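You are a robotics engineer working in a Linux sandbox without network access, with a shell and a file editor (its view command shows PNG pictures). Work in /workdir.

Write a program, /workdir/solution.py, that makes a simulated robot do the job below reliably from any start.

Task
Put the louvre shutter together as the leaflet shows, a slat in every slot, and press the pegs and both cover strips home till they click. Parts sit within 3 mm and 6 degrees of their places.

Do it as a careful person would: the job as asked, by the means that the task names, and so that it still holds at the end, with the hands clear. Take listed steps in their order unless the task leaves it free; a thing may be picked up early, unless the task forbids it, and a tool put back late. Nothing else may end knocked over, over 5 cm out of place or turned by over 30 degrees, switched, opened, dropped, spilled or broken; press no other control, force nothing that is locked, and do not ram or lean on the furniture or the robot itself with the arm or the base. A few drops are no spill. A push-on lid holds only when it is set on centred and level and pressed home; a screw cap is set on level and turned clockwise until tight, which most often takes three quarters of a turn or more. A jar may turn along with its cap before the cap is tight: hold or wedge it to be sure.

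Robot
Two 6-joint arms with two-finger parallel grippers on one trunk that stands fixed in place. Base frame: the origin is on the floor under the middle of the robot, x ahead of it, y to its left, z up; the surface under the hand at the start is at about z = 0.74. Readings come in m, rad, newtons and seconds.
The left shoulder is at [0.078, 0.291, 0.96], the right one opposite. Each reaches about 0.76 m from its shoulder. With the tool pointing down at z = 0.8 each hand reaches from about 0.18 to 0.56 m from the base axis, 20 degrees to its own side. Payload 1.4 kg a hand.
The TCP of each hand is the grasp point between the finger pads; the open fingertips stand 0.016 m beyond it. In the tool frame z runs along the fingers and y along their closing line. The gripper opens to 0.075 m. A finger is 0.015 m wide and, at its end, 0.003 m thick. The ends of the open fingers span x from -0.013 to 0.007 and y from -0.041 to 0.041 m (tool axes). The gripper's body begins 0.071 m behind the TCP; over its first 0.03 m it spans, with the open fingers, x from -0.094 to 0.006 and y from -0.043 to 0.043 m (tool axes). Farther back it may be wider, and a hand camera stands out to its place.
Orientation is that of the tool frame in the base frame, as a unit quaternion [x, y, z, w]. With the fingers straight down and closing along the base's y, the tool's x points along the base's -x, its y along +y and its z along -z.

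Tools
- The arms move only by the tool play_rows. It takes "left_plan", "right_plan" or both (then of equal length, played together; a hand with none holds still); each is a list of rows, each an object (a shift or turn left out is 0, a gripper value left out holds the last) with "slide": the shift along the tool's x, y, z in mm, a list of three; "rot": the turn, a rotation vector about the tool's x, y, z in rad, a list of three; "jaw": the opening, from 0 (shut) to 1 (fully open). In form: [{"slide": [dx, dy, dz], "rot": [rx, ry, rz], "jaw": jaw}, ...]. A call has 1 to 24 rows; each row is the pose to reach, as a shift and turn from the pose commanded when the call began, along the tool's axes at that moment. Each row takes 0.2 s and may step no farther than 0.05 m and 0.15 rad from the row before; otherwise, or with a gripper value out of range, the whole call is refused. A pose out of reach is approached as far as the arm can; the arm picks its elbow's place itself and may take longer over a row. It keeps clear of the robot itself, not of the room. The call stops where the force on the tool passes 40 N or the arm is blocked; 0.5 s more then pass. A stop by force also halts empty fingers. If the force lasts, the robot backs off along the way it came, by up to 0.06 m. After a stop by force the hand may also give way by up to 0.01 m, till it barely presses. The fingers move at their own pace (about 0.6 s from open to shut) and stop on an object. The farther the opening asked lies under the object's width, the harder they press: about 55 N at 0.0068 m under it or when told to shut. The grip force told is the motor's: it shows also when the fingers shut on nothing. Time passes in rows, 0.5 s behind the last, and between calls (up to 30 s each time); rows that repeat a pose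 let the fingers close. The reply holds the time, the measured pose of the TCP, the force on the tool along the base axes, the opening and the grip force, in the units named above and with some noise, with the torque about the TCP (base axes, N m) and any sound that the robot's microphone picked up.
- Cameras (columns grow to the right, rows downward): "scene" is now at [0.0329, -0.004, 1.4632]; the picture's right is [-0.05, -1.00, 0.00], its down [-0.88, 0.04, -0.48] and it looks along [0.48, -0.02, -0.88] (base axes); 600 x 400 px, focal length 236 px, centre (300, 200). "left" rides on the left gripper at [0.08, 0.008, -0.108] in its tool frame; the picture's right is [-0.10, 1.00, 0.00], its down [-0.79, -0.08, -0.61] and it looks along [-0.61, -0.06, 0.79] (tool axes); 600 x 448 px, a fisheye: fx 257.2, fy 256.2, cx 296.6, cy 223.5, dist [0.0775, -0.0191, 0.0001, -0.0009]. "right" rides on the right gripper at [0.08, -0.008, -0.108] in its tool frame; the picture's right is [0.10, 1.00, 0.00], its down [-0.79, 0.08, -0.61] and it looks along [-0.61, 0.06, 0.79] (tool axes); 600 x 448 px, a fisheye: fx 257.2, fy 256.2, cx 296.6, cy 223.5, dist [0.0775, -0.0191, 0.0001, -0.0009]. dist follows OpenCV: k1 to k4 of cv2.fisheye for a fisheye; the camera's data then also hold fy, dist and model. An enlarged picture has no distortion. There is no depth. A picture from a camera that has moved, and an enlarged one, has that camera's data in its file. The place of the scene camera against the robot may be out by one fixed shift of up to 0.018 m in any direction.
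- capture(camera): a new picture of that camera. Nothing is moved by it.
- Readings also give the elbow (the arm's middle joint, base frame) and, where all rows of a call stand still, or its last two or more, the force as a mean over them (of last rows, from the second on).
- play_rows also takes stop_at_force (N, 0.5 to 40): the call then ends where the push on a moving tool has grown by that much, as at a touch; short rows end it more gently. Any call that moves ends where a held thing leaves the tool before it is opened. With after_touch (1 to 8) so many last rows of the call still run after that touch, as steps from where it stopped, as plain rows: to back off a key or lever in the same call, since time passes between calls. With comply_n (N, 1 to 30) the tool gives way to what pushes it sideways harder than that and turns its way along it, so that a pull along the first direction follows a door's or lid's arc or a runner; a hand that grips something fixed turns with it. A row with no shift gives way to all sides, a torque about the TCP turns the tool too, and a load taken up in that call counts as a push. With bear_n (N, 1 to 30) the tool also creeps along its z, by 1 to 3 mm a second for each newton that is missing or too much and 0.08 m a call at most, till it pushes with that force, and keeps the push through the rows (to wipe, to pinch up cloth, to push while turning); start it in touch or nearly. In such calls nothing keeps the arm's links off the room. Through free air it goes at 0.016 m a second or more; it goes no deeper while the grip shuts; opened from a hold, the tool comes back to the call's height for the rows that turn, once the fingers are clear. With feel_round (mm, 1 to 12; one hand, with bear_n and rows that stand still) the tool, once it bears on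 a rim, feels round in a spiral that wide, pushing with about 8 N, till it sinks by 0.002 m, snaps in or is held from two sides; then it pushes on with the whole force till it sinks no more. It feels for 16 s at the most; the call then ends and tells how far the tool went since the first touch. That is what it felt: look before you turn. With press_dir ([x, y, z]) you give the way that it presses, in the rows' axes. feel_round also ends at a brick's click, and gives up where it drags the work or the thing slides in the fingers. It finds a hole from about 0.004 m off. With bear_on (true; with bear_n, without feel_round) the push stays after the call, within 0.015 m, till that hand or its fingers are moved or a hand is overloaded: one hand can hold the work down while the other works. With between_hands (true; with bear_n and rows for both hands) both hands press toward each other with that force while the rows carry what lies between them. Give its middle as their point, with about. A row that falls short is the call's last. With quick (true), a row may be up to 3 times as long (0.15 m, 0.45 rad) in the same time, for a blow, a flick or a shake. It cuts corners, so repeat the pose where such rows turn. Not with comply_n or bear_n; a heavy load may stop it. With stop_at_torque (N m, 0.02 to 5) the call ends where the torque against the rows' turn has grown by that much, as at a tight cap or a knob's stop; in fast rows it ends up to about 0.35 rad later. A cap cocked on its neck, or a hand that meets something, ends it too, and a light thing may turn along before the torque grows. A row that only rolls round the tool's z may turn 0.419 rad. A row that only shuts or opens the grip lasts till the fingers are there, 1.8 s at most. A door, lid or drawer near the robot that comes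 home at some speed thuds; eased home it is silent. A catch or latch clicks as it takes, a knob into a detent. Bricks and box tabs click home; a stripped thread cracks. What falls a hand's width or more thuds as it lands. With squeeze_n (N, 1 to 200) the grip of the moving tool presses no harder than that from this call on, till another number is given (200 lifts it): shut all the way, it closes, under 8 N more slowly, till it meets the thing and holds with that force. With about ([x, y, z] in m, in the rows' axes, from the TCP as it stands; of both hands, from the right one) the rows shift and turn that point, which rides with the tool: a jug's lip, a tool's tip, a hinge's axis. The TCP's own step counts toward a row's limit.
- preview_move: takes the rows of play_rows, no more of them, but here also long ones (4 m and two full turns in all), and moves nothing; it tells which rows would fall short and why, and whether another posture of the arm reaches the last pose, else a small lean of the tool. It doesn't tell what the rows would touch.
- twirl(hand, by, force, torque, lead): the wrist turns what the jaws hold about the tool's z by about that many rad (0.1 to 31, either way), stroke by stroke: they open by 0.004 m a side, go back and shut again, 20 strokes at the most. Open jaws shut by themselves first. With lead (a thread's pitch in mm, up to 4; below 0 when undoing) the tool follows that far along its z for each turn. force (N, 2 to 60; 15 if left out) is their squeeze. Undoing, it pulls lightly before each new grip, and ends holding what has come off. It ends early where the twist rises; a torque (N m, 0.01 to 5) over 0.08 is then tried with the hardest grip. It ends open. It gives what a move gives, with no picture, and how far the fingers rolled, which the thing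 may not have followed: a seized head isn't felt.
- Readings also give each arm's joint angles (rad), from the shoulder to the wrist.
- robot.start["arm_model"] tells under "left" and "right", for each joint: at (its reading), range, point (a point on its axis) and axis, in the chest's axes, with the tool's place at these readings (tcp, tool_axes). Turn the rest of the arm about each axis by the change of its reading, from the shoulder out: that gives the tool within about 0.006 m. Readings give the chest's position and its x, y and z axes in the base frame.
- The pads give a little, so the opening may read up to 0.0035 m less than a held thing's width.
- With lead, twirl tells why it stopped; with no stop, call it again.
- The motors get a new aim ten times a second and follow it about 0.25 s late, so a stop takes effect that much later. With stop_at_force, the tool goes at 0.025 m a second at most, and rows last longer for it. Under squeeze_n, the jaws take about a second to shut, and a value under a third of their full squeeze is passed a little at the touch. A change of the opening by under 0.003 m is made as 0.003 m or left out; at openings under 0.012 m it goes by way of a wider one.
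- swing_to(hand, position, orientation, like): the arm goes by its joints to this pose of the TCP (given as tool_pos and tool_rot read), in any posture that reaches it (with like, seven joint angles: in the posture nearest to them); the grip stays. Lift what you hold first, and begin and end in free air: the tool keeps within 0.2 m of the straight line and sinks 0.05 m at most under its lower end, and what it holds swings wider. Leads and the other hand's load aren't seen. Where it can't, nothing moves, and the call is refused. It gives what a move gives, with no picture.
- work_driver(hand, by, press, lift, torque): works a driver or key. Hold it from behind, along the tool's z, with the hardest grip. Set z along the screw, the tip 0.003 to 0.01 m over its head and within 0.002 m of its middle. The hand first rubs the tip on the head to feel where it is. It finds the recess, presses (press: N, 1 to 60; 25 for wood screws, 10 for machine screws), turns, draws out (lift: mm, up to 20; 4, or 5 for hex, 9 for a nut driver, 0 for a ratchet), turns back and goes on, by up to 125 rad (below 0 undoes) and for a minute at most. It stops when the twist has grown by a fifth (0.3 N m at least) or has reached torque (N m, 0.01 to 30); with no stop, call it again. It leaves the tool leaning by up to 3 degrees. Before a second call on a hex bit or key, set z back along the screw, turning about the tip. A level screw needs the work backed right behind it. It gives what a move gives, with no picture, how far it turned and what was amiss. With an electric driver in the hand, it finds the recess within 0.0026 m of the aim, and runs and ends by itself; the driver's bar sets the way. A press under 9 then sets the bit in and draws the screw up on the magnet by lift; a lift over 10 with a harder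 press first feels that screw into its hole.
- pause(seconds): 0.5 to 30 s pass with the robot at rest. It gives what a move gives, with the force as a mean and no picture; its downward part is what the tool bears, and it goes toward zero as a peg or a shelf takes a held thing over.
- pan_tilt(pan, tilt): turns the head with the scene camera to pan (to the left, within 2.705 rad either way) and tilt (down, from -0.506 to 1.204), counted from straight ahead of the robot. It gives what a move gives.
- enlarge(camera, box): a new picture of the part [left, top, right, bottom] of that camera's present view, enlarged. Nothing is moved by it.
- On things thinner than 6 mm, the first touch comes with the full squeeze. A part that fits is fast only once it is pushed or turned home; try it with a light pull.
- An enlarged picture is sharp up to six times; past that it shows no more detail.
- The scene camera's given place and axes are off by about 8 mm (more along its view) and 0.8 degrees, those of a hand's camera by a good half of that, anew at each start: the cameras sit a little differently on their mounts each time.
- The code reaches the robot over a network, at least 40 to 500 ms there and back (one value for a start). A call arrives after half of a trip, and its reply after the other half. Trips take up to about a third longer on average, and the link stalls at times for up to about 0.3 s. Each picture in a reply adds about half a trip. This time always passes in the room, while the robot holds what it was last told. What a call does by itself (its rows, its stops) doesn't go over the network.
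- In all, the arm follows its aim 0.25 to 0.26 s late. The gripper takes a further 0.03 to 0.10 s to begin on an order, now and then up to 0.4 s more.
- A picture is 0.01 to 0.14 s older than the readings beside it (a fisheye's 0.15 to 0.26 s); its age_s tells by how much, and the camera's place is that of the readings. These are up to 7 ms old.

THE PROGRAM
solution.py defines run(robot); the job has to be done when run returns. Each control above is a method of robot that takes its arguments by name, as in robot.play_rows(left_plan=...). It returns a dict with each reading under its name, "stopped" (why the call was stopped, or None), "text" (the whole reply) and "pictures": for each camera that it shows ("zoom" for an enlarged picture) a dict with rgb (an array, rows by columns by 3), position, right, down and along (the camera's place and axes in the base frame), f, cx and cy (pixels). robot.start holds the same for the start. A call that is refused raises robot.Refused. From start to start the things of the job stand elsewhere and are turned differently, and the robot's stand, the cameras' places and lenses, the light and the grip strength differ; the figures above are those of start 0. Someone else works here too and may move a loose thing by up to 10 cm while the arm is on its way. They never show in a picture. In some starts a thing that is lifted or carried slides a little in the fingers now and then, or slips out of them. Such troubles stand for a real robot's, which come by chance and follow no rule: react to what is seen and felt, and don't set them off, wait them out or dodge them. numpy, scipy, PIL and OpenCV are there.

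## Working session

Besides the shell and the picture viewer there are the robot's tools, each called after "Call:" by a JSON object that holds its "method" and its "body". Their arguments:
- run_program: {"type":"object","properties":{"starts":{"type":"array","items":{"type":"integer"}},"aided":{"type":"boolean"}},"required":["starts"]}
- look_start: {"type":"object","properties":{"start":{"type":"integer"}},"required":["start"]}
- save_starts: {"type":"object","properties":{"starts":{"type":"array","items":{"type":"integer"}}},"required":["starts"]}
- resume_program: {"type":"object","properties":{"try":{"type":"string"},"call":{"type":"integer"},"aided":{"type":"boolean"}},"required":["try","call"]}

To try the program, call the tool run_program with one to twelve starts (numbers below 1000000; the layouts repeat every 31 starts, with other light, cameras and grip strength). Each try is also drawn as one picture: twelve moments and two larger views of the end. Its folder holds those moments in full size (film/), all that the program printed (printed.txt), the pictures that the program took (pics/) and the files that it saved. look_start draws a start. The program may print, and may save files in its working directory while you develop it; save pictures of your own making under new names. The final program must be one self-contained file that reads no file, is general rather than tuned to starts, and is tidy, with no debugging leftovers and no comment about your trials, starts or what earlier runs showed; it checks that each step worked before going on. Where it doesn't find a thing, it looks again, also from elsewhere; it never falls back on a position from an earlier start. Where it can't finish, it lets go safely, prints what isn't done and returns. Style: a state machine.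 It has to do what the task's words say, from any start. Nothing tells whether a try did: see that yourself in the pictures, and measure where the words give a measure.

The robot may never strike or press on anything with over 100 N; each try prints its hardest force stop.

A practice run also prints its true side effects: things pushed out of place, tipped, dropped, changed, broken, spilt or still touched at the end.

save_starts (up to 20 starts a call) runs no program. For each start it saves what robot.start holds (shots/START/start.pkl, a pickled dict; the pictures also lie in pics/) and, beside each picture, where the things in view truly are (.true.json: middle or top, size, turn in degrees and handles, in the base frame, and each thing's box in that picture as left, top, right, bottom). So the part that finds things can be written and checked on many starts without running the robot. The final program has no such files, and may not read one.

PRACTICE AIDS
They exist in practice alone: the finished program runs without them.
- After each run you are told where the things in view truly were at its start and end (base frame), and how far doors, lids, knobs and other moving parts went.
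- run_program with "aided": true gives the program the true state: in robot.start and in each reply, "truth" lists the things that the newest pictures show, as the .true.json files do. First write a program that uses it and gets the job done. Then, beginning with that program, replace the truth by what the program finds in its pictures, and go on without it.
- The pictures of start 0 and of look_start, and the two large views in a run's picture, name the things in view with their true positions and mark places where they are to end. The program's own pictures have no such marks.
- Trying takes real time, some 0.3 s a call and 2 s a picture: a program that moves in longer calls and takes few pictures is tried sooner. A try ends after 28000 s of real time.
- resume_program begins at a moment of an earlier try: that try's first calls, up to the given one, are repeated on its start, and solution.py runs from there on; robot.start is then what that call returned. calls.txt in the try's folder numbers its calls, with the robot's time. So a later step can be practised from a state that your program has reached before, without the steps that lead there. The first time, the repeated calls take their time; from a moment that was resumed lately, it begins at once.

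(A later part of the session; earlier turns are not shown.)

```bash
cd /workdir && cat src/i_work.py
```

```text
# ---------------------------------------------------------------- the hands' skills

HOVER = 0.07
PRESS = (10, 16, 21, 25, 29)
STUCK = {'peg': 11 * MM, 'slat': 30 * MM, 'strip': 4.5 * MM}  # standing out farther, a part has missed its way
SUNK = -4.5 * MM  # fingers that go deeper than this have not met the part
SLID, SWUNG = np.array([2.5, 0, 1, 0, 25, 0]) * MM, np.array([4, 0, 3, 0, 150, 0]) * MM


class Worker:
    """Takes, carries and presses parts, looking with the hand's camera before each fine move."""

    def __init__(self, cell, planner):
        self.cell, self.kit, self.planner = cell, cell.kit, planner

    def travel(self, hand, goal, jaw=None):
        hand.go(self.planner.route(hand, goal), jaw=jaw, hold=2)

    def hover(self, hand, T, jaw=None):
        self.travel(hand, raised(hand.arm.joints_for(T), HOVER), jaw)

    def park(self, hand):
        if np.abs(hand.arm.q - hand.rest).max() > 0.1:
            self.travel(hand, hand.rest)

    def withdraw(self, hand):
        """Takes a hand out of close quarters by the way it came."""
        way_out, hand.way_out = hand.way_out, None
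        if way_out:
            hand.relax()
            hand.line(*way_out, free=False, hold=2)

    def look(self, hand, parts, around=None):
        """Tells for each part whether the hand's camera sees it where it is believed to be."""
        view = self.cell.hand_view(hand, around)
        SEEN.clear()  #dbg
        seen = self.cell.see_all(view, parts)
        print(NCALL[0], hand.name[0], 'look', *SEEN)  #dbg
        return seen

    def confirm(self, hand, part):
        """Makes sure that a part is where it is believed to be; if that is unclear, its neighbours vouch for it."""
        seen = self.look(hand, self.neighbours(part))
        if seen[part] is False or True not in seen.values():
            if True in seen.values() or len(seen) == 1:
                self.kit.lose(part)
            raise Setback(f'the {part.name} is not where it was expected')

    def check_frame(self, seen):
        """Makes sure that the frame is in its place; what a hand's picture leaves open, the scene camera tells."""
        verdicts = [verdict for part, verdict in seen.items() if part.seat and part.bulky]
        if set(verdicts) <= {None}:
            verdicts = list(self.cell.see_all(self.cell.frame_view(), self.landmarks(self.kit.seats[0])).values())
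        if verdicts.count(True) <= verdicts.count(False):
            raise Setback('the frame is not where it was')

    def check_grip(self, hand):
        if not hand.holds():
            raise Setback(f'the {hand.held.name} is not in the fingers')

    def find_held(self, hand, view, landmarks=()):
        """Looks at a part that may have slid in the fingers; if that does not explain the picture, it has swung."""
        part = hand.held
        self.check_grip(hand)
        SEEN.clear()  #dbg
        if part.name != 'peg' or self.cell.fit(view, part).score < 0.85:
            hand.doubt_grip(SLID)
        fit = self.cell.fit(view, part)
        if fit.score < 0.75:
            self.cell.fit_wider(view, fit, lambda: hand.doubt_grip(SWUNG))
        seen = self.cell.see_all(view, [part, *landmarks])
        print(NCALL[0], hand.name[0], 'look held' if view.camera is hand.camera else 'look SCENE', *SEEN)  #dbg
        return seen

    def calibrate(self, hand):
        """Finds the errors of an arm and its camera from a first look at the bars."""
        self.cell.find_fingers(hand)
        bars = [bar for bar in self.kit.bars if bar.known()]
        for y in (0.1, 0.2, 0.0):
            self.travel(hand, hand.arm.joints_for(tool_down(0, (0.42, y * hand.side, 0.88))))
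            view = self.cell.hand_view(hand)
            fits = sorted((self.cell.fit(view, bar) for bar in bars), key=lambda fit: -fit.score * fit.count ** 0.5)
            SEEN.clear()  #dbg
            seen = [self.cell.see(view, fit.body, 0.6) for fit in fits if fit.count > 30]
            print(NCALL[0], 'calibrate', *SEEN)  #dbg
            hand.calibrated = seen.count(True) > 1
            if hand.calibrated:
                return
        raise Setback(f'the {hand.name} camera does not find the bars')

    def neighbours(self, part):
        """The part and those next to it, to steady the belief before the part itself is looked at."""
        if part.seat:
            return [bar for bar in self.landmarks(part.seat) if bar is not part] + [part]
        mates = [p for p in self.kit.carried_by(part.parent) if part.parent and p is not part]
        mates.sort(key=lambda p: norm((p.world() - part.world())[:3, 3]))
        return [part.parent] * (part.parent is self.kit.holder) + [part] + mates[:2]

    def landmarks(self, seat):
        """What shows where a seat is."""
        return sorted((part for part in self.kit.bars if part.seat), key=lambda part: part is not seat.host)

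    @staticmethod
    def surroundings(part, margin):
        """Points round a peg, for an enlarged picture; larger parts need none."""
        if part.name == 'peg':
            return apply(part.world(), block(part.shape.half + margin * np.array([1, 1, 0.3])))
        return None

    def grasp(self, move):
        hand, part, grasp = move.hand, move.part, move.grasp

        def goal(out):
            return part.world() @ grasp.taken @ shift(z=-out)

        clear = (31 if part.bulky else 17) * MM
        self.hover(hand, goal(clear), grasp.opening)
        self.confirm(hand, part)
        for _ in range(3):
            hand.line(goal(clear + 7 * MM), goal(clear), hold=2)
            if self.look(hand, [part], self.surroundings(part, 22 * MM))[part] is False:
                self.confirm(hand, part)
            hand.way_out = [goal(clear)]
            hand.line(goal(clear - 2 * MM), goal(0), pace=6 * MM, force=-1.2 * EZ * part.astray, free=False)
            miss = twist(goal(0), hand.tool())
            say(hand, 'at grasp', mm(miss))  #dbg
            if norm(miss[:3]) < 5 * MM:
                break
            part.doubt(on_plane(2 * MM, 0.01))
        else:
            raise Setback(f'the fingers do not get round the {part.name}')
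        hand.grip(SHUT)
        part.origin = part.parent, part.T @ grasp.turn
        part.put(hand.arm, inv(grasp.held @ from_twist(miss * (1, 0, 1, 0, 1, 0))), np.zeros(6))
        hand.held, hand.way_out = part, None
        hand.doubt_grip(np.array([1.2, 0.3, 0.8 + 10 * abs(grasp.roll), 8, 15, 5]) * MM * (1 + part.astray))

    def fetch(self, move):
        hand, part = move.hand, move.part
        self.grasp(move)
        if not part.seat:
            hand.line(shift(z=26 * MM) @ hand.tool(), pace=7 * MM)
        self.check_grip(hand)
        if part.name == 'strip':
            self.look(hand, [part])

    def release(self, hand, parent, T, sigma):
        """Lets the held part go, believing it at a pose, and draws the fingers back."""
        part, opening = hand.held, hand.span() + (7 if hand.held.name == 'slat' else 12) * MM
        hand.relax()
        part.place(parent, T, sigma)
        part.last, hand.held, hand.way_out = T[:3, 3], None, None
        hand.grip(opening)
        hand.line(hand.tool() @ shift(z=-(36 if part.bulky else 20) * MM), free=False, hold=2)

    def lay(self, hand, target):
        """Lays the held part down on the bench."""
        part = hand.held

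        def goal(up):
            return shift(z=up) @ target @ inv(part.T)

        self.hover(hand, goal(20 * MM))
        self.find_held(hand, self.cell.hand_view(hand))
        hand.line(goal(15 * MM), goal(6 * MM))
        hand.line(goal(0), pace=4 * MM, force=-(1.5 + part.weight) * EZ, free=False)
        say(hand, 'laid', mm(twist(goal(0), hand.tool())))  #dbg
        moved = part.world() @ inv(target)
        T = flat(*part.world()[:2, 3], target[2, 3], yaw_of(moved)) @ pose(target[:3, :3])
        self.release(hand, None, T, np.zeros(6))
        part.shoved(SHOVED)
        self.confirm(hand, part)

    def set_down(self, hand):
        """Lowers the held part where the hand is, till it meets something, and lets it go."""
        part = hand.held
        height = apply(part.world(), block(part.shape.half))[:, 2].min() - TABLE
        hand.drive(hand.straight([shift(z=-height) @ hand.tool()], 10 * MM), stop_at_force=8)
        self.release(hand, None, part.world(), SHOVED)
        self.kit.lose(part)

    def draw(self, move):
        """Slides the rack along by one of its slats."""
        hand, slat, rack = move.hand, move.part, self.kit.rack
        way, lift = (move.target - slat.world())[:3, 3], shift(z=3 * MM)
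        self.grasp(move)
        start = hand.tool()
        try:
            self.check_grip(hand)
            hand.line(lift @ start, shift(*way) @ lift @ start, pace=8 * MM, force=1.5 * unit(way), free=False, hold=2)
        finally:
            moved = unit(way) * (unit(way) @ (hand.tool() - start)[:3, 3])
            say(hand, 'drawn', mm(way), mm((hand.tool() - start)[:3, 3]))  #dbg
            self.kit.drawn -= moved[0]
            rack.place(None, shift(*moved) @ rack.world(), SHOVED)
            self.release(hand, rack, rack.world() @ slat.origin[1], Kit.IN_RACK)
        if True not in self.look(hand, self.neighbours(slat)).values():
            raise Setback('the slat rack is not where it was drawn')

    def drag(self, move):
        """Slides the frame over the bench by its first stile."""
        hand, stile = move.hand, move.part
        self.grasp(move)
        try:
            self.check_grip(hand)
            hand.line(move.target @ inv(stile.T), pace=5 * MM, free=False, hold=2)
        finally:
            say(hand, 'dragged', mm(twist(move.target, stile.world())))  #dbg
            self.release(hand, None, flat(*stile.world()[:2, 3], BAR_Z, yaw_of(stile.world())), SHOVED)
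            self.kit.shove(2)
        self.check_frame(self.look(hand, self.landmarks(stile.seat)))

    def square(self, move):
        """Slides a stile along by one of its pegs, pushing ever harder till it lies level with the other."""
        hand, seat, first = move.hand, move.seat, self.kit.stiles[0]
        self.grasp(move)
        self.check_grip(hand)
        start, way = hand.tool(), first.world()[:3, 0] * self.kit.racking() * (1 if seat.host is first else -1)
        for force in np.arange(0, 5, 0.3):
            if (hand.tool() - start)[:3, 3] @ unit(way) < norm(way) - 0.5 * MM:
                hand.push(shift(*way) @ start, force * unit(way))
                say(hand, 'squaring', round(force, 1), mm(way), mm((hand.tool() - start)[:3, 3]))  #dbg
        self.release(hand, seat.host, self.kit.seat_pose(seat) @ seat.turn, Kit.IN_HOLDER)
        self.kit.shove(1.5)
        self.look(hand, self.landmarks(seat))

    def rake(self, move):
        """Draws a bar nearer with the back of a finger that lies on its far edge."""
        hand, bar = move.hand, move.part
        way = (move.target - bar.world())[:3, 3]

        def goal(up):
            return shift(z=up) @ bar.world() @ move.grasp.taken

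        self.hover(hand, goal(20 * MM), SHUT)
        self.confirm(hand, bar)
        hand.line(goal(22 * MM), goal(12 * MM))
        hand.way_out = [goal(25 * MM)]
        hand.line(goal(0), pace=4 * MM, force=-2.5 * EZ, free=False)
        say(hand, 'on the edge', mm((hand.tool() - goal(0))[:3, 3]))  #dbg
        hand.line(shift(*way) @ goal(0), pace=6 * MM, force=(1 + bar.weight) * unit(way) - 2.5 * EZ, free=False)
        say(hand, 'raked', mm(way), mm((hand.tool() - goal(0))[:3, 3]))  #dbg
        moved = unit(way) * (unit(way) @ (hand.tool() - goal(0))[:3, 3])
        bar.place(None, shift(*moved) @ bar.world(), on_plane(8 * MM, 0.08))
        hand.way_out = [shift(z=25 * MM) @ hand.tool()]
        self.withdraw(hand)
        self.confirm(hand, bar)

    def touch(self, hand, part, local, landmarks):
        """Sets the shut fingers on a part."""
        def goal(out):
            return part.world() @ local @ shift(z=-out)

        self.hover(hand, goal(12 * MM), SHUT)
        self.check_frame(self.look(hand, landmarks))
        hand.line(goal(14 * MM), goal(6 * MM))
        hand.way_out = [goal(22 * MM)]
        hand.line(goal(4 * MM), goal(-3 * MM), pace=4 * MM, free=False)

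    def brace(self, hand, seat, bulks):
        """Holds the first stile down with a hand's fingertips, if the other arm leaves room for it."""
        cost, local = self.planner.bracing(hand, seat, self.kit.layout(self.cell.other(hand).held), bulks)
        print('brace', round(cost, 1), mm(local[:3, 3]))  #dbg
        if np.isfinite(cost):
            self.touch(hand, seat.host, local, self.landmarks(seat))
            hand.push(hand.tool(), -22 * EZ)
            say(hand, 'braced', mm(twist(seat.host.world() @ local, hand.tool())))  #dbg
            seat.host.doubt(on_plane(1.5 * MM, 0.008))
        return bool(np.isfinite(cost))

    def tamp(self, move, forces):
        """Presses on a part with the fingertips, ever harder till it snaps or is home.

        Tells how far it stands out, by the light pushes, as the fingertips give under hard ones.
        Where they slip off a slat, the picture has to tell.
        """
        hand, seat, part, local, snaps = move.hand, move.seat, move.part, move.grasp.taken, self.cell.snaps
        self.touch(hand, part, local, self.landmarks(seat) + [part])
        home, way = self.kit.seat_pose(seat) @ seat.turn @ local, seat.direction()
        proud = np.inf

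        def miss():
            return apply(hand.tool(), FINGERTIP * EZ) - apply(home, FINGERTIP * EZ)

        for force in forces:
            hand.push(shift(*(3 * MM + miss() @ way) * way) @ home, force * way)
            say(hand, 'tamped', force, mm(-miss() @ way), mm(twist(home, hand.tool())))  #dbg
            proud = min(proud, -miss() @ way) if force < 26 else proud
            if (self.cell.snaps > snaps or norm(np.cross(miss(), way)) > 9 * MM
                    or (force > 15 and proud > STUCK[seat.name]) or (seat.name == 'slat' and proud < MM)):
                break
        seat.snaps += self.cell.snaps - snaps
        self.withdraw(hand)
        self.kit.settle(seat, 0 if seat.snaps else proud)
        self.kit.shove(0.6)
        seen = self.look(hand, self.landmarks(seat) + [part])[part]
        print('   to go', mm(self.kit.to_go(seat, part)))  #dbg
        return self.kit.to_go(seat, part) if proud < SUNK and seen and seat.name == 'slat' else proud


Knack = collections.namedtuple('Knack', 'bite light firm short rock')
KNACKS = {'rail': Knack(6 * MM, 4, 6, 0.0, (0, 0.025, 0.012)),
          'stile': Knack(6 * MM, 5, 7, 0.0, (0.025, 0, 0.004)),
          'peg': Knack(8 * MM, 0, 4, 4 * MM, (0, 0, 0)),
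          'slat': Knack(10 * MM, 0, 3, 0.7 * MM, (0, 0, 0)),
          'strip': Knack(5.5 * MM, 4, 5, 3 * MM, (0.02, 0, 0.008))}


class Fitting:
    """Brings the part that a hand holds into a seat.

    Its knack tells how deep it is once it has surely entered, the pushes (N) for entering and for
    going on, how far short of home the fingers may leave it, and how to rock it when it sticks.
    `bias` is how far aside the part is meant to go, and `drift` how far aside the arm is seen to trail.
    """
    PROBES = np.array([0, 0, 0, 1.8, -1.8, 3.5, -3.5]) * MM

    def __init__(self, worker, move):
        self.worker, self.kit, self.cell = worker, worker.kit, worker.cell
        self.hand, self.seat, self.part = move.hand, move.seat, move.part
        self.knack, self.eyes = KNACKS[self.part.name], [self.hand]
        self.bias, self.drift = np.zeros((2, 3))
        self.level = self.part in self.kit.bars
        self.bearing = (1 + self.part.weight) * self.level
        ends = self.part.grasps.turns
        off = inv(self.kit.seat_pose(self.seat)) @ (self.part.world() if self.part.seat else move.target)
        self.seat.turn = ends[(ends * off).sum((1, 2)).argmax()]

    def run(self):
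        if self.part.seat:
            self.brace()
            self.send_home()
            return self.let_go()
        self.arrive()
        self.brace()
        for attempt, probe in enumerate(self.PROBES):
            self.line_up(probe, low=(3.5 if attempt % 2 else 2.3) * MM)
            if self.enter() and self.send_home():
                return self.let_go()
            self.back_off(second_opinion=attempt > 0)
        raise Setback(f'the {self.part.name} does not enter its seat')

    def goal(self, out, rock=0):
        """The tool's pose with the part that far out; a slight lean is let be, as mending it stirs up friction."""
        part, seat = self.part, self.seat
        T = shift(*self.bias - self.drift) @ self.kit.seat_pose(seat, bool(part.seat)) @ seat.outside(out) @ seat.turn
        most = np.array([0.012, 0.01, min(0.25 * MM / part.shape.half[0], 0.012)]) * (0.4 if part.seat else 1)
        lean, foot = np.clip(twist(T, part.world())[3:], -most, most), shift(z=-part.shape.half[2])
        return T @ foot @ turn(*lean + rock * np.array(self.knack.rock)) @ inv(foot) @ inv(part.T)

    def to_go(self):
        return self.kit.to_go(self.seat, self.part)

    def across(self, vector):
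        way = self.seat.direction()
        return (vector - way * (vector @ way)) * (1, 1, not self.level)

    def miss(self):
        """How far the part is beside the line along which it is meant to go."""
        return self.across((self.hand.tool() - self.goal(0))[:3, 3] - self.drift)

    def aim_off(self, share):
        self.drift = np.clip(self.drift + share * self.miss(), -4 * MM, 4 * MM)

    def landmarks(self):
        return [bar for bar in self.worker.landmarks(self.seat) if bar is not self.part]

    def look(self):
        for eye in self.eyes:
            self.worker.look(eye, [self.part] + self.landmarks(), self.worker.surroundings(self.part, 35 * MM))

    def viewpoint(self, T):
        """The tool pose nearest to T, across the stiles, where the held part's near end shows before the bench."""
        hand, part, across = self.hand, self.part, self.seat.host.world()[:3, 1]
        box = block(part.shape.half)
        end = apply(part.T, box[box[:, 0] * part.T[0, 0] > 0])
        wood = [(p.shape, U) for p, U in self.kit.layout(part).items() if {'slat'} != {p.name, part.name} <= PALE]
        for aside in sorted(np.arange(-60, 61, 5) * MM, key=abs):
            U = shift(*aside * across) @ T
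            eye = apply(U, hand.mount[:3, 3])
            rays = unit(apply(U, end) - eye)
            if (leeway(hand.arm.rough_joints(U)) > 0.1
                    and all(np.isinf(first_hit(eye, rays, shape, W, 6 * MM)).all() for shape, W in wood)):
                return U
        return T

    def arrive(self, second_opinion=False):
        """Looks at the part and its seat from a little above it, on request with the scene camera as well."""
        hand, seat, worker = self.hand, self.seat, self.worker
        q = raised(hand.arm.joints_for(shift(z=25 * MM * self.level) @ self.goal(seat.depth + 8 * MM)), HOVER)
        if self.part.name in ('slat', 'strip'):
            q = hand.arm.joints_for(self.viewpoint(hand.arm.pose_at(q)))
        worker.travel(hand, q)
        worker.check_frame(worker.find_held(hand, self.cell.hand_view(hand), self.landmarks()))
        if second_opinion:
            view = self.cell.scene_view(apply(self.part.world(), block(self.part.shape.half + 30 * MM)))
            worker.find_held(hand, view, self.landmarks())

    def brace(self):
        hand, other = self.hand, self.cell.other(self.hand)
        if self.level:
            bulks = [hand.bulk(T) for T in (None, self.goal(self.seat.depth), self.goal(0))]
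            self.eyes += [other] * self.worker.brace(other, self.seat, bulks)
            if not self.part.seat:
                hand.line(shift(z=8 * MM) @ self.goal(self.seat.depth + 11 * MM))

    def line_up(self, probe, low):
        """Brings the part before the mouth; a slat comes in a little low, where its slot's floor guides it."""
        hand, slat = self.hand, self.part.name == 'slat'
        ready = self.seat.depth + (6 * MM + low if slat else 4 * MM)
        self.bias = probe * unit(self.across(hand.tool()[:3, 0])) * (not self.level) - low * unit(self.across(EZ)) * slat
        for _ in range(4):
            hand.line(self.goal(ready + 7 * MM), self.goal(ready), pace=7 * MM, free=not self.level, hold=2)
            self.aim_off(0.4)
            self.look()
            say(hand, 'ready', mm(np.r_[self.miss() @ hand.tool()[:3, :3], self.drift @ hand.tool()[:3, :3]]))  #dbg
            if norm(self.miss()) < (1.8 if slat else 1.3) * MM or (self.level and self.to_go() < self.seat.depth):
                break
        hand.way_out = [self.goal(ready), shift(z=25 * MM) @ self.goal(ready)]

    def slide(self, until, most, stuck=False):
        """Slides the part on; where it sticks, rocks it and pushes harder, up to a limit.

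        Bars slide on the bench, which brings them to the height of their mates.
        """
        hand, way = self.hand, self.seat.direction()
        stiffness, force, stride = 1 / (hand.give(way) ** 2 @ STIFFNESS), 0.3 * self.bearing, 15 * MM
        for _ in range(14):
            before = self.to_go()
            if before < until + MM:
                return True
            aim, rocked = max(before - stride, until - MM), stuck or not any(self.knack.rock)
            rocks = (1, -1, 1, -1, 0) if stuck and any(self.knack.rock) else (0,)
            hand.line(self.goal(before - MM), *(self.goal(aim, rock) for rock in rocks),
                      force=force * way - self.bearing * EZ, pace=4 * MM, free=False)
            after = self.to_go()
            say(hand, 'slide', round(force, 1), len(rocks), mm(after), mm(twist(self.goal(after), hand.tool())))  #dbg
            stuck = before - after < max(0.4 * (before - aim), 0.7 * MM)
            if stuck and rocked and force >= most:
                break
            force = np.clip(force + max(0.6 * stiffness * (after - aim), 1.2 * stuck), 0, most)
            stride = MM if stuck else np.clip(2 * (before - after), 3 * MM, 15 * MM if force < most or not most else 4 * MM)
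        return self.to_go() < until + MM

    def enter(self):
        """Tells whether the part goes in. A stile may give way to a bar, and the fingers may walk down a strip."""
        inside = self.seat.depth - self.knack.bite
        for _ in range(3):
            arrived = self.slide(max(inside - 2 * MM, 3 * MM), self.knack.light)
            if self.level or not arrived:
                self.kit.shove()
                if self.part.name == 'strip':
                    self.hand.doubt_grip(np.array([1.5, 0, 3, 0, 30, 0]) * MM)
                self.look()
            if not (arrived and inside <= self.to_go() < self.seat.depth - 2 * MM):
                break
        if self.to_go() < inside:
            self.seat.fill(self.part)
        return self.to_go() < inside

    def feel_top(self):
        """A peg that has missed its hole stands on the stile, which tells how far it reaches out of the fingers."""
        part, way, beyond = self.part, self.seat.direction(), self.seat.depth - self.to_go()
        H = np.r_[way, np.cross(part.world()[:3, 3], way)] @ (part.jacobian() - self.seat.host.jacobian())
        self.cell.belief.update(H[None] / (1.5 * MM), [-beyond / (1.5 * MM)])

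    def back_off(self, second_opinion):
        """A peg or strip that has missed stays where it came down, which tells how to aim the next time."""
        self.worker.check_grip(self.hand)
        if self.seat.name in ('peg', 'strip'):
            print('   miss', mm(self.miss()), mm(self.to_go()))  #dbg
            self.aim_off(0.5)
        if self.seat.name == 'peg' and not self.part.seat:
            self.feel_top()
        if self.part.seat:
            self.seat.vacate()
        self.hand.line(self.goal(self.seat.depth + 8 * MM), pace=6 * MM, free=False)
        self.kit.shove(0.5)
        if self.level or (self.part.name == 'peg' and not second_opinion):
            self.hand.doubt_grip(SLID / 2)
        else:
            self.arrive(second_opinion)

    def send_home(self):
        """Pushes the part as far as the fingers can take it; beside a rail they cannot follow a slat."""
        hand, seat, way, snaps = self.hand, self.seat, self.seat.direction(), self.cell.snaps
        short = max(self.knack.short, self.part.grasps.short, 21 * MM * (seat is self.kit.slat_seats[-1]))
        self.bias = self.bias / 4
        self.slide(short, self.knack.firm)
        if self.level:
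            self.square_up()
        for force in PRESS[:4] if seat.name == 'peg' and not self.part.astray else ():
            if self.cell.snaps == snaps and (force < 20 or self.to_go() < STUCK['peg']):
                hand.push(self.goal(max(self.to_go() - 3 * MM, 0)), force * way)
                say(hand, 'pressed', force, mm(self.to_go()), mm(twist(self.goal(0), hand.tool())))  #dbg
        seat.snaps += self.cell.snaps - snaps
        return seat.snaps or self.to_go() < {'slat': min(short + 10 * MM, 31 * MM), 'peg': 19.5 * MM}.get(seat.name, 1)

    def square_up(self):
        """The first stile gives way a little under the push, so the joint is looked at and mended."""
        for _ in range(4):
            self.hand.line(self.goal(self.to_go()), force=-self.bearing * EZ, pace=4 * MM, free=False, hold=2)
            self.kit.shove()
            self.look()
            say(self.hand, 'square', mm(self.to_go()), mm(self.kit.skew(self.seat, self.part)))  #dbg
            if self.to_go() < MM and self.kit.skew(self.seat, self.part) < 0.005:
                return
            self.slide(-0.5 * MM, self.knack.firm, stuck=True)

    def let_go(self):
        hand, seat, part, worker = self.hand, self.seat, self.part, self.worker
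        left = self.to_go()
        if len(self.eyes) > 1:
            hand.relax()
            worker.withdraw(self.eyes[1])
        worker.release(hand, seat.host, part.world(), SHOVED)
        self.kit.settle(seat, left)
        self.kit.shove(0.6)
        seen = [worker.look(eye, self.landmarks() + [part])[part] for eye in self.eyes]
        print('   seated', part.name, mm(left), mm(twist(seat.host.world() @ seat.local @ seat.turn, part.world())))  #dbg
        if False in seen and True not in seen and not seat.snaps:
            self.kit.lose(part)
            raise Setback(f'the {part.name} is not seen in its seat')
```

```bash
cd /workdir && cat src/j_job.py
```

```text
# ---------------------------------------------------------------- the job

class Job:
    """The state machine: each state is a method that does its work and returns the next state."""
    MOST_SETBACKS = 7
    LOOKOUTS = [(x, y, BAR_Z + 0.05) for x in (0.55, 0.4) for y in (-0.35, 0.2, -0.08)]
    TAMPS = {'peg': [(0, PRESS)] * 5, 'slat': [(0, (1.5, 2.5, 4)), (0, (2, 4, 6)), (0, (3, 5, 7))],
             'strip': [(0, PRESS[1:4]), (0, PRESS[1:]), (40 * MM, PRESS[1:]), (-40 * MM, PRESS[1:]), (0, PRESS[1:])]}

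    def __init__(self, robot):
        self.cell = Cell(robot)
        self.kit, self.hands = self.cell.kit, self.cell.hands
        self.scene = self.planner = self.worker = self.site = self.seat = self.move = None
        self.setbacks, self.detours, self.returns, self.findings = (collections.Counter() for _ in range(4))
        self.lookouts, self.reviewed = [], False

    def run(self, state):
        while state:
            try:
                state = state()
            except Exception as trouble:
                print(f'Setback: {trouble}')
                print(traceback.format_exc()) if not isinstance(trouble, Setback) else None  #dbg
                self.setbacks[self.seat] += 1
                if self.setbacks[self.seat] > 1 and self.move and self.move.grasp and self.move.grasp.held is not None:
                    self.move.part.failures.append(self.move)
                spent = self.setbacks[self.seat] - self.MOST_SETBACKS
                state = self.recover if spent <= 0 else {1: self.give_up, 2: self.abandon}.get(spent, self.report)

    def clear_view(self):
        """Takes the arms out of the scene camera's view, the left one straight back, as a wall stands beside it."""
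        left, right = self.hands
        start, rest = forward(left.side, left.aim), forward(left.side, left.rest)
        left.play([inverse(left.side, between(start, rest, share)) for share in np.linspace(0.1, 1, 10)])
        right.play([right.rest])
        self.cell.call('pan_tilt', pan=-0.08, tilt=1.0)
        self.cell.call('pause', seconds=0.5)
        return self.survey

    def survey(self):
        self.scene = Survey(self.cell)
        places = [part.last for part in self.kit.missing() if part.last is not None]
        self.lookouts = self.LOOKOUTS + [(x + ahead, y, BAR_Z + 0.01) for x, y, _ in places for ahead in (0.06, -0.05, 0)]
        return self.chart

    def chart(self):
        """Maps the bench and, once there are bars to do it by, calibrates the hands."""
        self.planner = Planner(self.cell, self.scene.bench())
        self.worker = Worker(self.cell, self.planner)
        for hand in self.hands:
            if not hand.calibrated and sum(bar.known() for bar in self.kit.bars) > 1:
                self.worker.calibrate(hand)
                self.worker.park(hand)
        return self.search if self.kit.missing() and self.lookouts else self.prepare

    def search(self):
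        """Looks for what is missing from elsewhere, with a hand's camera."""
        move = self.planner.leniently(self.planner.lookout, self.lookouts.pop())
        if move:
            self.worker.park(self.cell.other(move.hand))
            self.worker.travel(move.hand, move.hand.arm.joints_for(move.target))
            Survey(self.cell, move.hand, self.scene)
        return self.chart

    def prepare(self):
        """Chooses the site. Work goes on without a small part that has gone missing, as far as it can."""
        missing = [part for part in self.kit.missing() if part.bulky or part.found]
        if missing:
            raise Setback('not found: ' + ', '.join(part.name for part in missing))
        if self.kit.seats[0].part:
            return self.choose
        plan = self.planner.leniently(self.planner.choose_site, margins=(6 * MM, 0, -4 * MM))
        if not plan:
            raise Setback('there is no room for the shutter')
        self.site, self.move = plan
        return self.begin if self.move else self.choose

    def choose(self):
        """Turns to the next seat. The work is looked over before the strips cover it, and at the end."""
        kit, planner = self.kit, self.planner
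        self.seat = seat = next((seat for seat in kit.seats if not seat.done), None)
        hand = next((hand for hand in self.hands if hand.held), None)
        if seat and seat.part:
            return self.inspect
        if seat in (kit.seats[-2], None) and not self.reviewed and not hand:
            return self.review
        if seat is None:
            return self.report
        site = kit.stiles[0].world() if kit.seats[0].part else self.site
        drift = twist(self.site, site)
        adrift = max(norm(drift[:3]), 0.12 * abs(drift[5])) * (self.returns[seat] < 2)
        if hand:
            self.move = planner.leniently(planner.going_on, hand, kit.layout(hand.held), site, seat)
            return self.begin
        if adrift > (12 if seat is kit.seats[1] else 18) * MM and seat in kit.seats[:9]:
            return self.bring_back
        plans = [planner.delivery] * (self.detours[seat] > 5) + [planner.next_move] * (self.detours[seat] < 12)
        self.move = next(filter(None, (planner.leniently(plan, kit.layout(), site, seat) for plan in plans)), None)
        self.detours[seat] += bool(self.move and not self.move.seat)
        return self.begin if self.move or adrift < 4 * MM else self.bring_back

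    def bring_back(self):
        """Brings a frame that has wandered back to its site: a lone stile is laid anew, and more than that is slid."""
        self.returns[self.seat] += 1
        if self.seat is self.kit.seats[1]:
            self.kit.seats[0].vacate()
            return self.choose
        self.move = self.planner.leniently(self.planner.dragging, self.site)
        return self.begin if self.move else self.choose

    def begin(self):
        if not self.move:
            raise Setback(f'no hand can bring a {self.seat.name} to its place')
        self.reviewed = False
        self.worker.park(self.cell.other(self.move.hand))
        if self.move.skill in ('lay', 'insert') and not self.move.hand.held:
            self.worker.fetch(self.move)
        return getattr(self, self.move.skill)

    def rake(self):
        self.worker.rake(self.move)
        return self.choose

    def draw(self):
        self.worker.draw(self.move)
        return self.choose

    def drag(self):
        for joint in self.kit.frame_seats[1:]:
            joint.done, joint.mends = False, 0
        self.worker.drag(self.move)
        return self.choose

    def square(self):
        self.worker.square(self.move)
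        return self.choose

    def lay(self):
        move = self.move
        self.worker.lay(move.hand, move.target)
        if move.seat:
            move.seat.fill(move.part)
        return self.choose

    def insert(self):
        Fitting(self.worker, self.move).run()
        return self.choose

    def inspect(self):
        """Judges how a part sits: it is done, or a joint has to be mended, or it has to be pressed home."""
        seat, part = self.seat, self.seat.part
        gap, skew = self.kit.to_go(seat, part), self.kit.skew(seat, part)
        print('   inspect', part.name, mm(gap), mm(skew), seat.snaps, seat.presses, seat.mends)  #dbg
        if part in self.kit.bars:
            seat.done = seat.mends > 1 or (gap < 2.2 * MM and skew < 0.015)
            return self.choose if seat.done else self.mend(seat)
        seat.done = gap < 2.5 * MM and not seat.presses if part.name == 'slat' else seat.snaps > 0
        if seat.done:
            return self.choose
        if part.name == 'peg' and gap > STUCK['peg'] and seat.mends <= seat.presses:
            return self.mend(self.kit.frame_seats[-1])
        return self.press_home()

    def mend(self, joint):
        """Plans to take a bar where it sits and push it home once more."""
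        self.seat.mends += 1
        self.move = self.planner.leniently(self.planner.transfer, joint.part, self.kit.layout(),
                                           self.kit.seat_pose(joint), joint)
        return self.begin if self.move else self.choose

    def press_home(self):
        tamps = self.TAMPS[self.seat.name]
        x, _ = tamps[min(self.seat.presses, len(tamps) - 1)]
        self.move = self.planner.leniently(self.planner.tamping, self.seat.part, x)
        return self.begin

    def tamp(self):
        """A part that stays far out has missed its seat, and one that the fingers do not meet is not there."""
        seat, tamps = self.seat, self.TAMPS[self.seat.name]
        proud = self.worker.tamp(self.move, tamps[min(seat.presses, len(tamps) - 1)][1])
        seat.presses += 1
        there = proud > SUNK
        home = proud < 2.5 * MM if seat.name == 'slat' else proud < 1.3 * MM and seat.presses >= len(tamps)
        seat.done = (home and there) or seat.snaps > 0
        if seat.done or (there and seat.presses < len(tamps) and (proud < STUCK[seat.name] or seat.name == 'peg')):
            return self.choose
        if seat.name == 'strip' and proud > STUCK['strip'] and self.findings[seat] < 3:
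            self.findings[seat] += 1
            seat.part.stray()
            seat.vacate()
            return self.choose
        self.kit.lose(seat.part)
        raise Setback(f'the {seat.name} does not go home')

    def review(self):
        """Looks the shutter over with the hands away; a frame that is askew and slats that stand out are seen to."""
        kit = self.kit
        for hand in self.hands:
            self.worker.park(hand)
        kit.shove()
        for seat in (seat for seat in kit.slat_seats if seat.part):
            seat.part.doubt(np.array([0, 0, 2, 0, 20, 0]) * MM)
        SEEN.clear()  #dbg
        seen = self.cell.see_all(self.cell.frame_view(), [seat.part for seat in kit.seats if seat.part])
        print(NCALL[0], 'REVIEW', *SEEN, 'racking', mm(kit.racking()), 'to go', *(mm(kit.to_go(p.seat, p)) for p in seen))  #dbg
        self.worker.check_frame(seen)
        if abs(kit.racking()) > 1.7 * MM and self.findings['askew'] < 5:
            self.findings['askew'] += 1
            self.move = self.planner.leniently(self.planner.squaring)
            if self.move:
                return self.begin
        for seat in (seat for seat in kit.slat_seats if seat.part and self.findings[seat] < 2):
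            if seen[seat.part] is False or kit.to_go(seat, seat.part) > 2.5 * MM:
                seat.done, seat.presses = False, 1
                self.findings[seat] += 1
        self.reviewed = True
        return self.choose

    def free_hands(self, lay_all):
        """What has entered its seat is left there; a held bar, or on request any held part, is laid back."""
        for hand in self.hands:
            if hand.held and hand.held.seat:
                hand.relax()
        for hand in sorted(self.hands, key=lambda hand: bool(hand.held)):
            part = hand.held
            if part and part.seat:
                proud = self.kit.to_go(part.seat, part)
                self.worker.release(hand, part.seat.host, part.world(), SHOVED)
                self.kit.settle(part.seat, proud)
            elif part and not hand.holds():
                hand.held = None
                self.kit.lose(part)
                on_drop(self, hand, part)  #dbg
            self.worker.withdraw(hand)
        for hand in sorted(self.hands, key=lambda hand: bool(hand.held)):
            if hand.held and (hand.held.bulky or lay_all):
                self.worker.lay(hand, self.planner.laying_back(hand))
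            self.worker.park(hand)

    def recover(self):
        if self.worker:
            self.free_hands(lay_all=False)
        return self.survey

    def give_up(self):
        if self.worker:
            self.free_hands(lay_all=True)
        return self.report

    def abandon(self):
        for hand in self.hands:
            if hand.held:
                self.worker.set_down(hand)
        return self.report

    def report(self):
        left = collections.Counter(seat.name for seat in self.kit.seats if not seat.done)
        if left:
            print('Not done: ' + ', '.join(f'{count} x {name}' for name, count in left.items()))
        else:
            print('The shutter is together.' if self.reviewed else 'Not done: the last check of the shutter')


def run(robot):
    job = Job(robot)
    job.run(job.clear_view)
```

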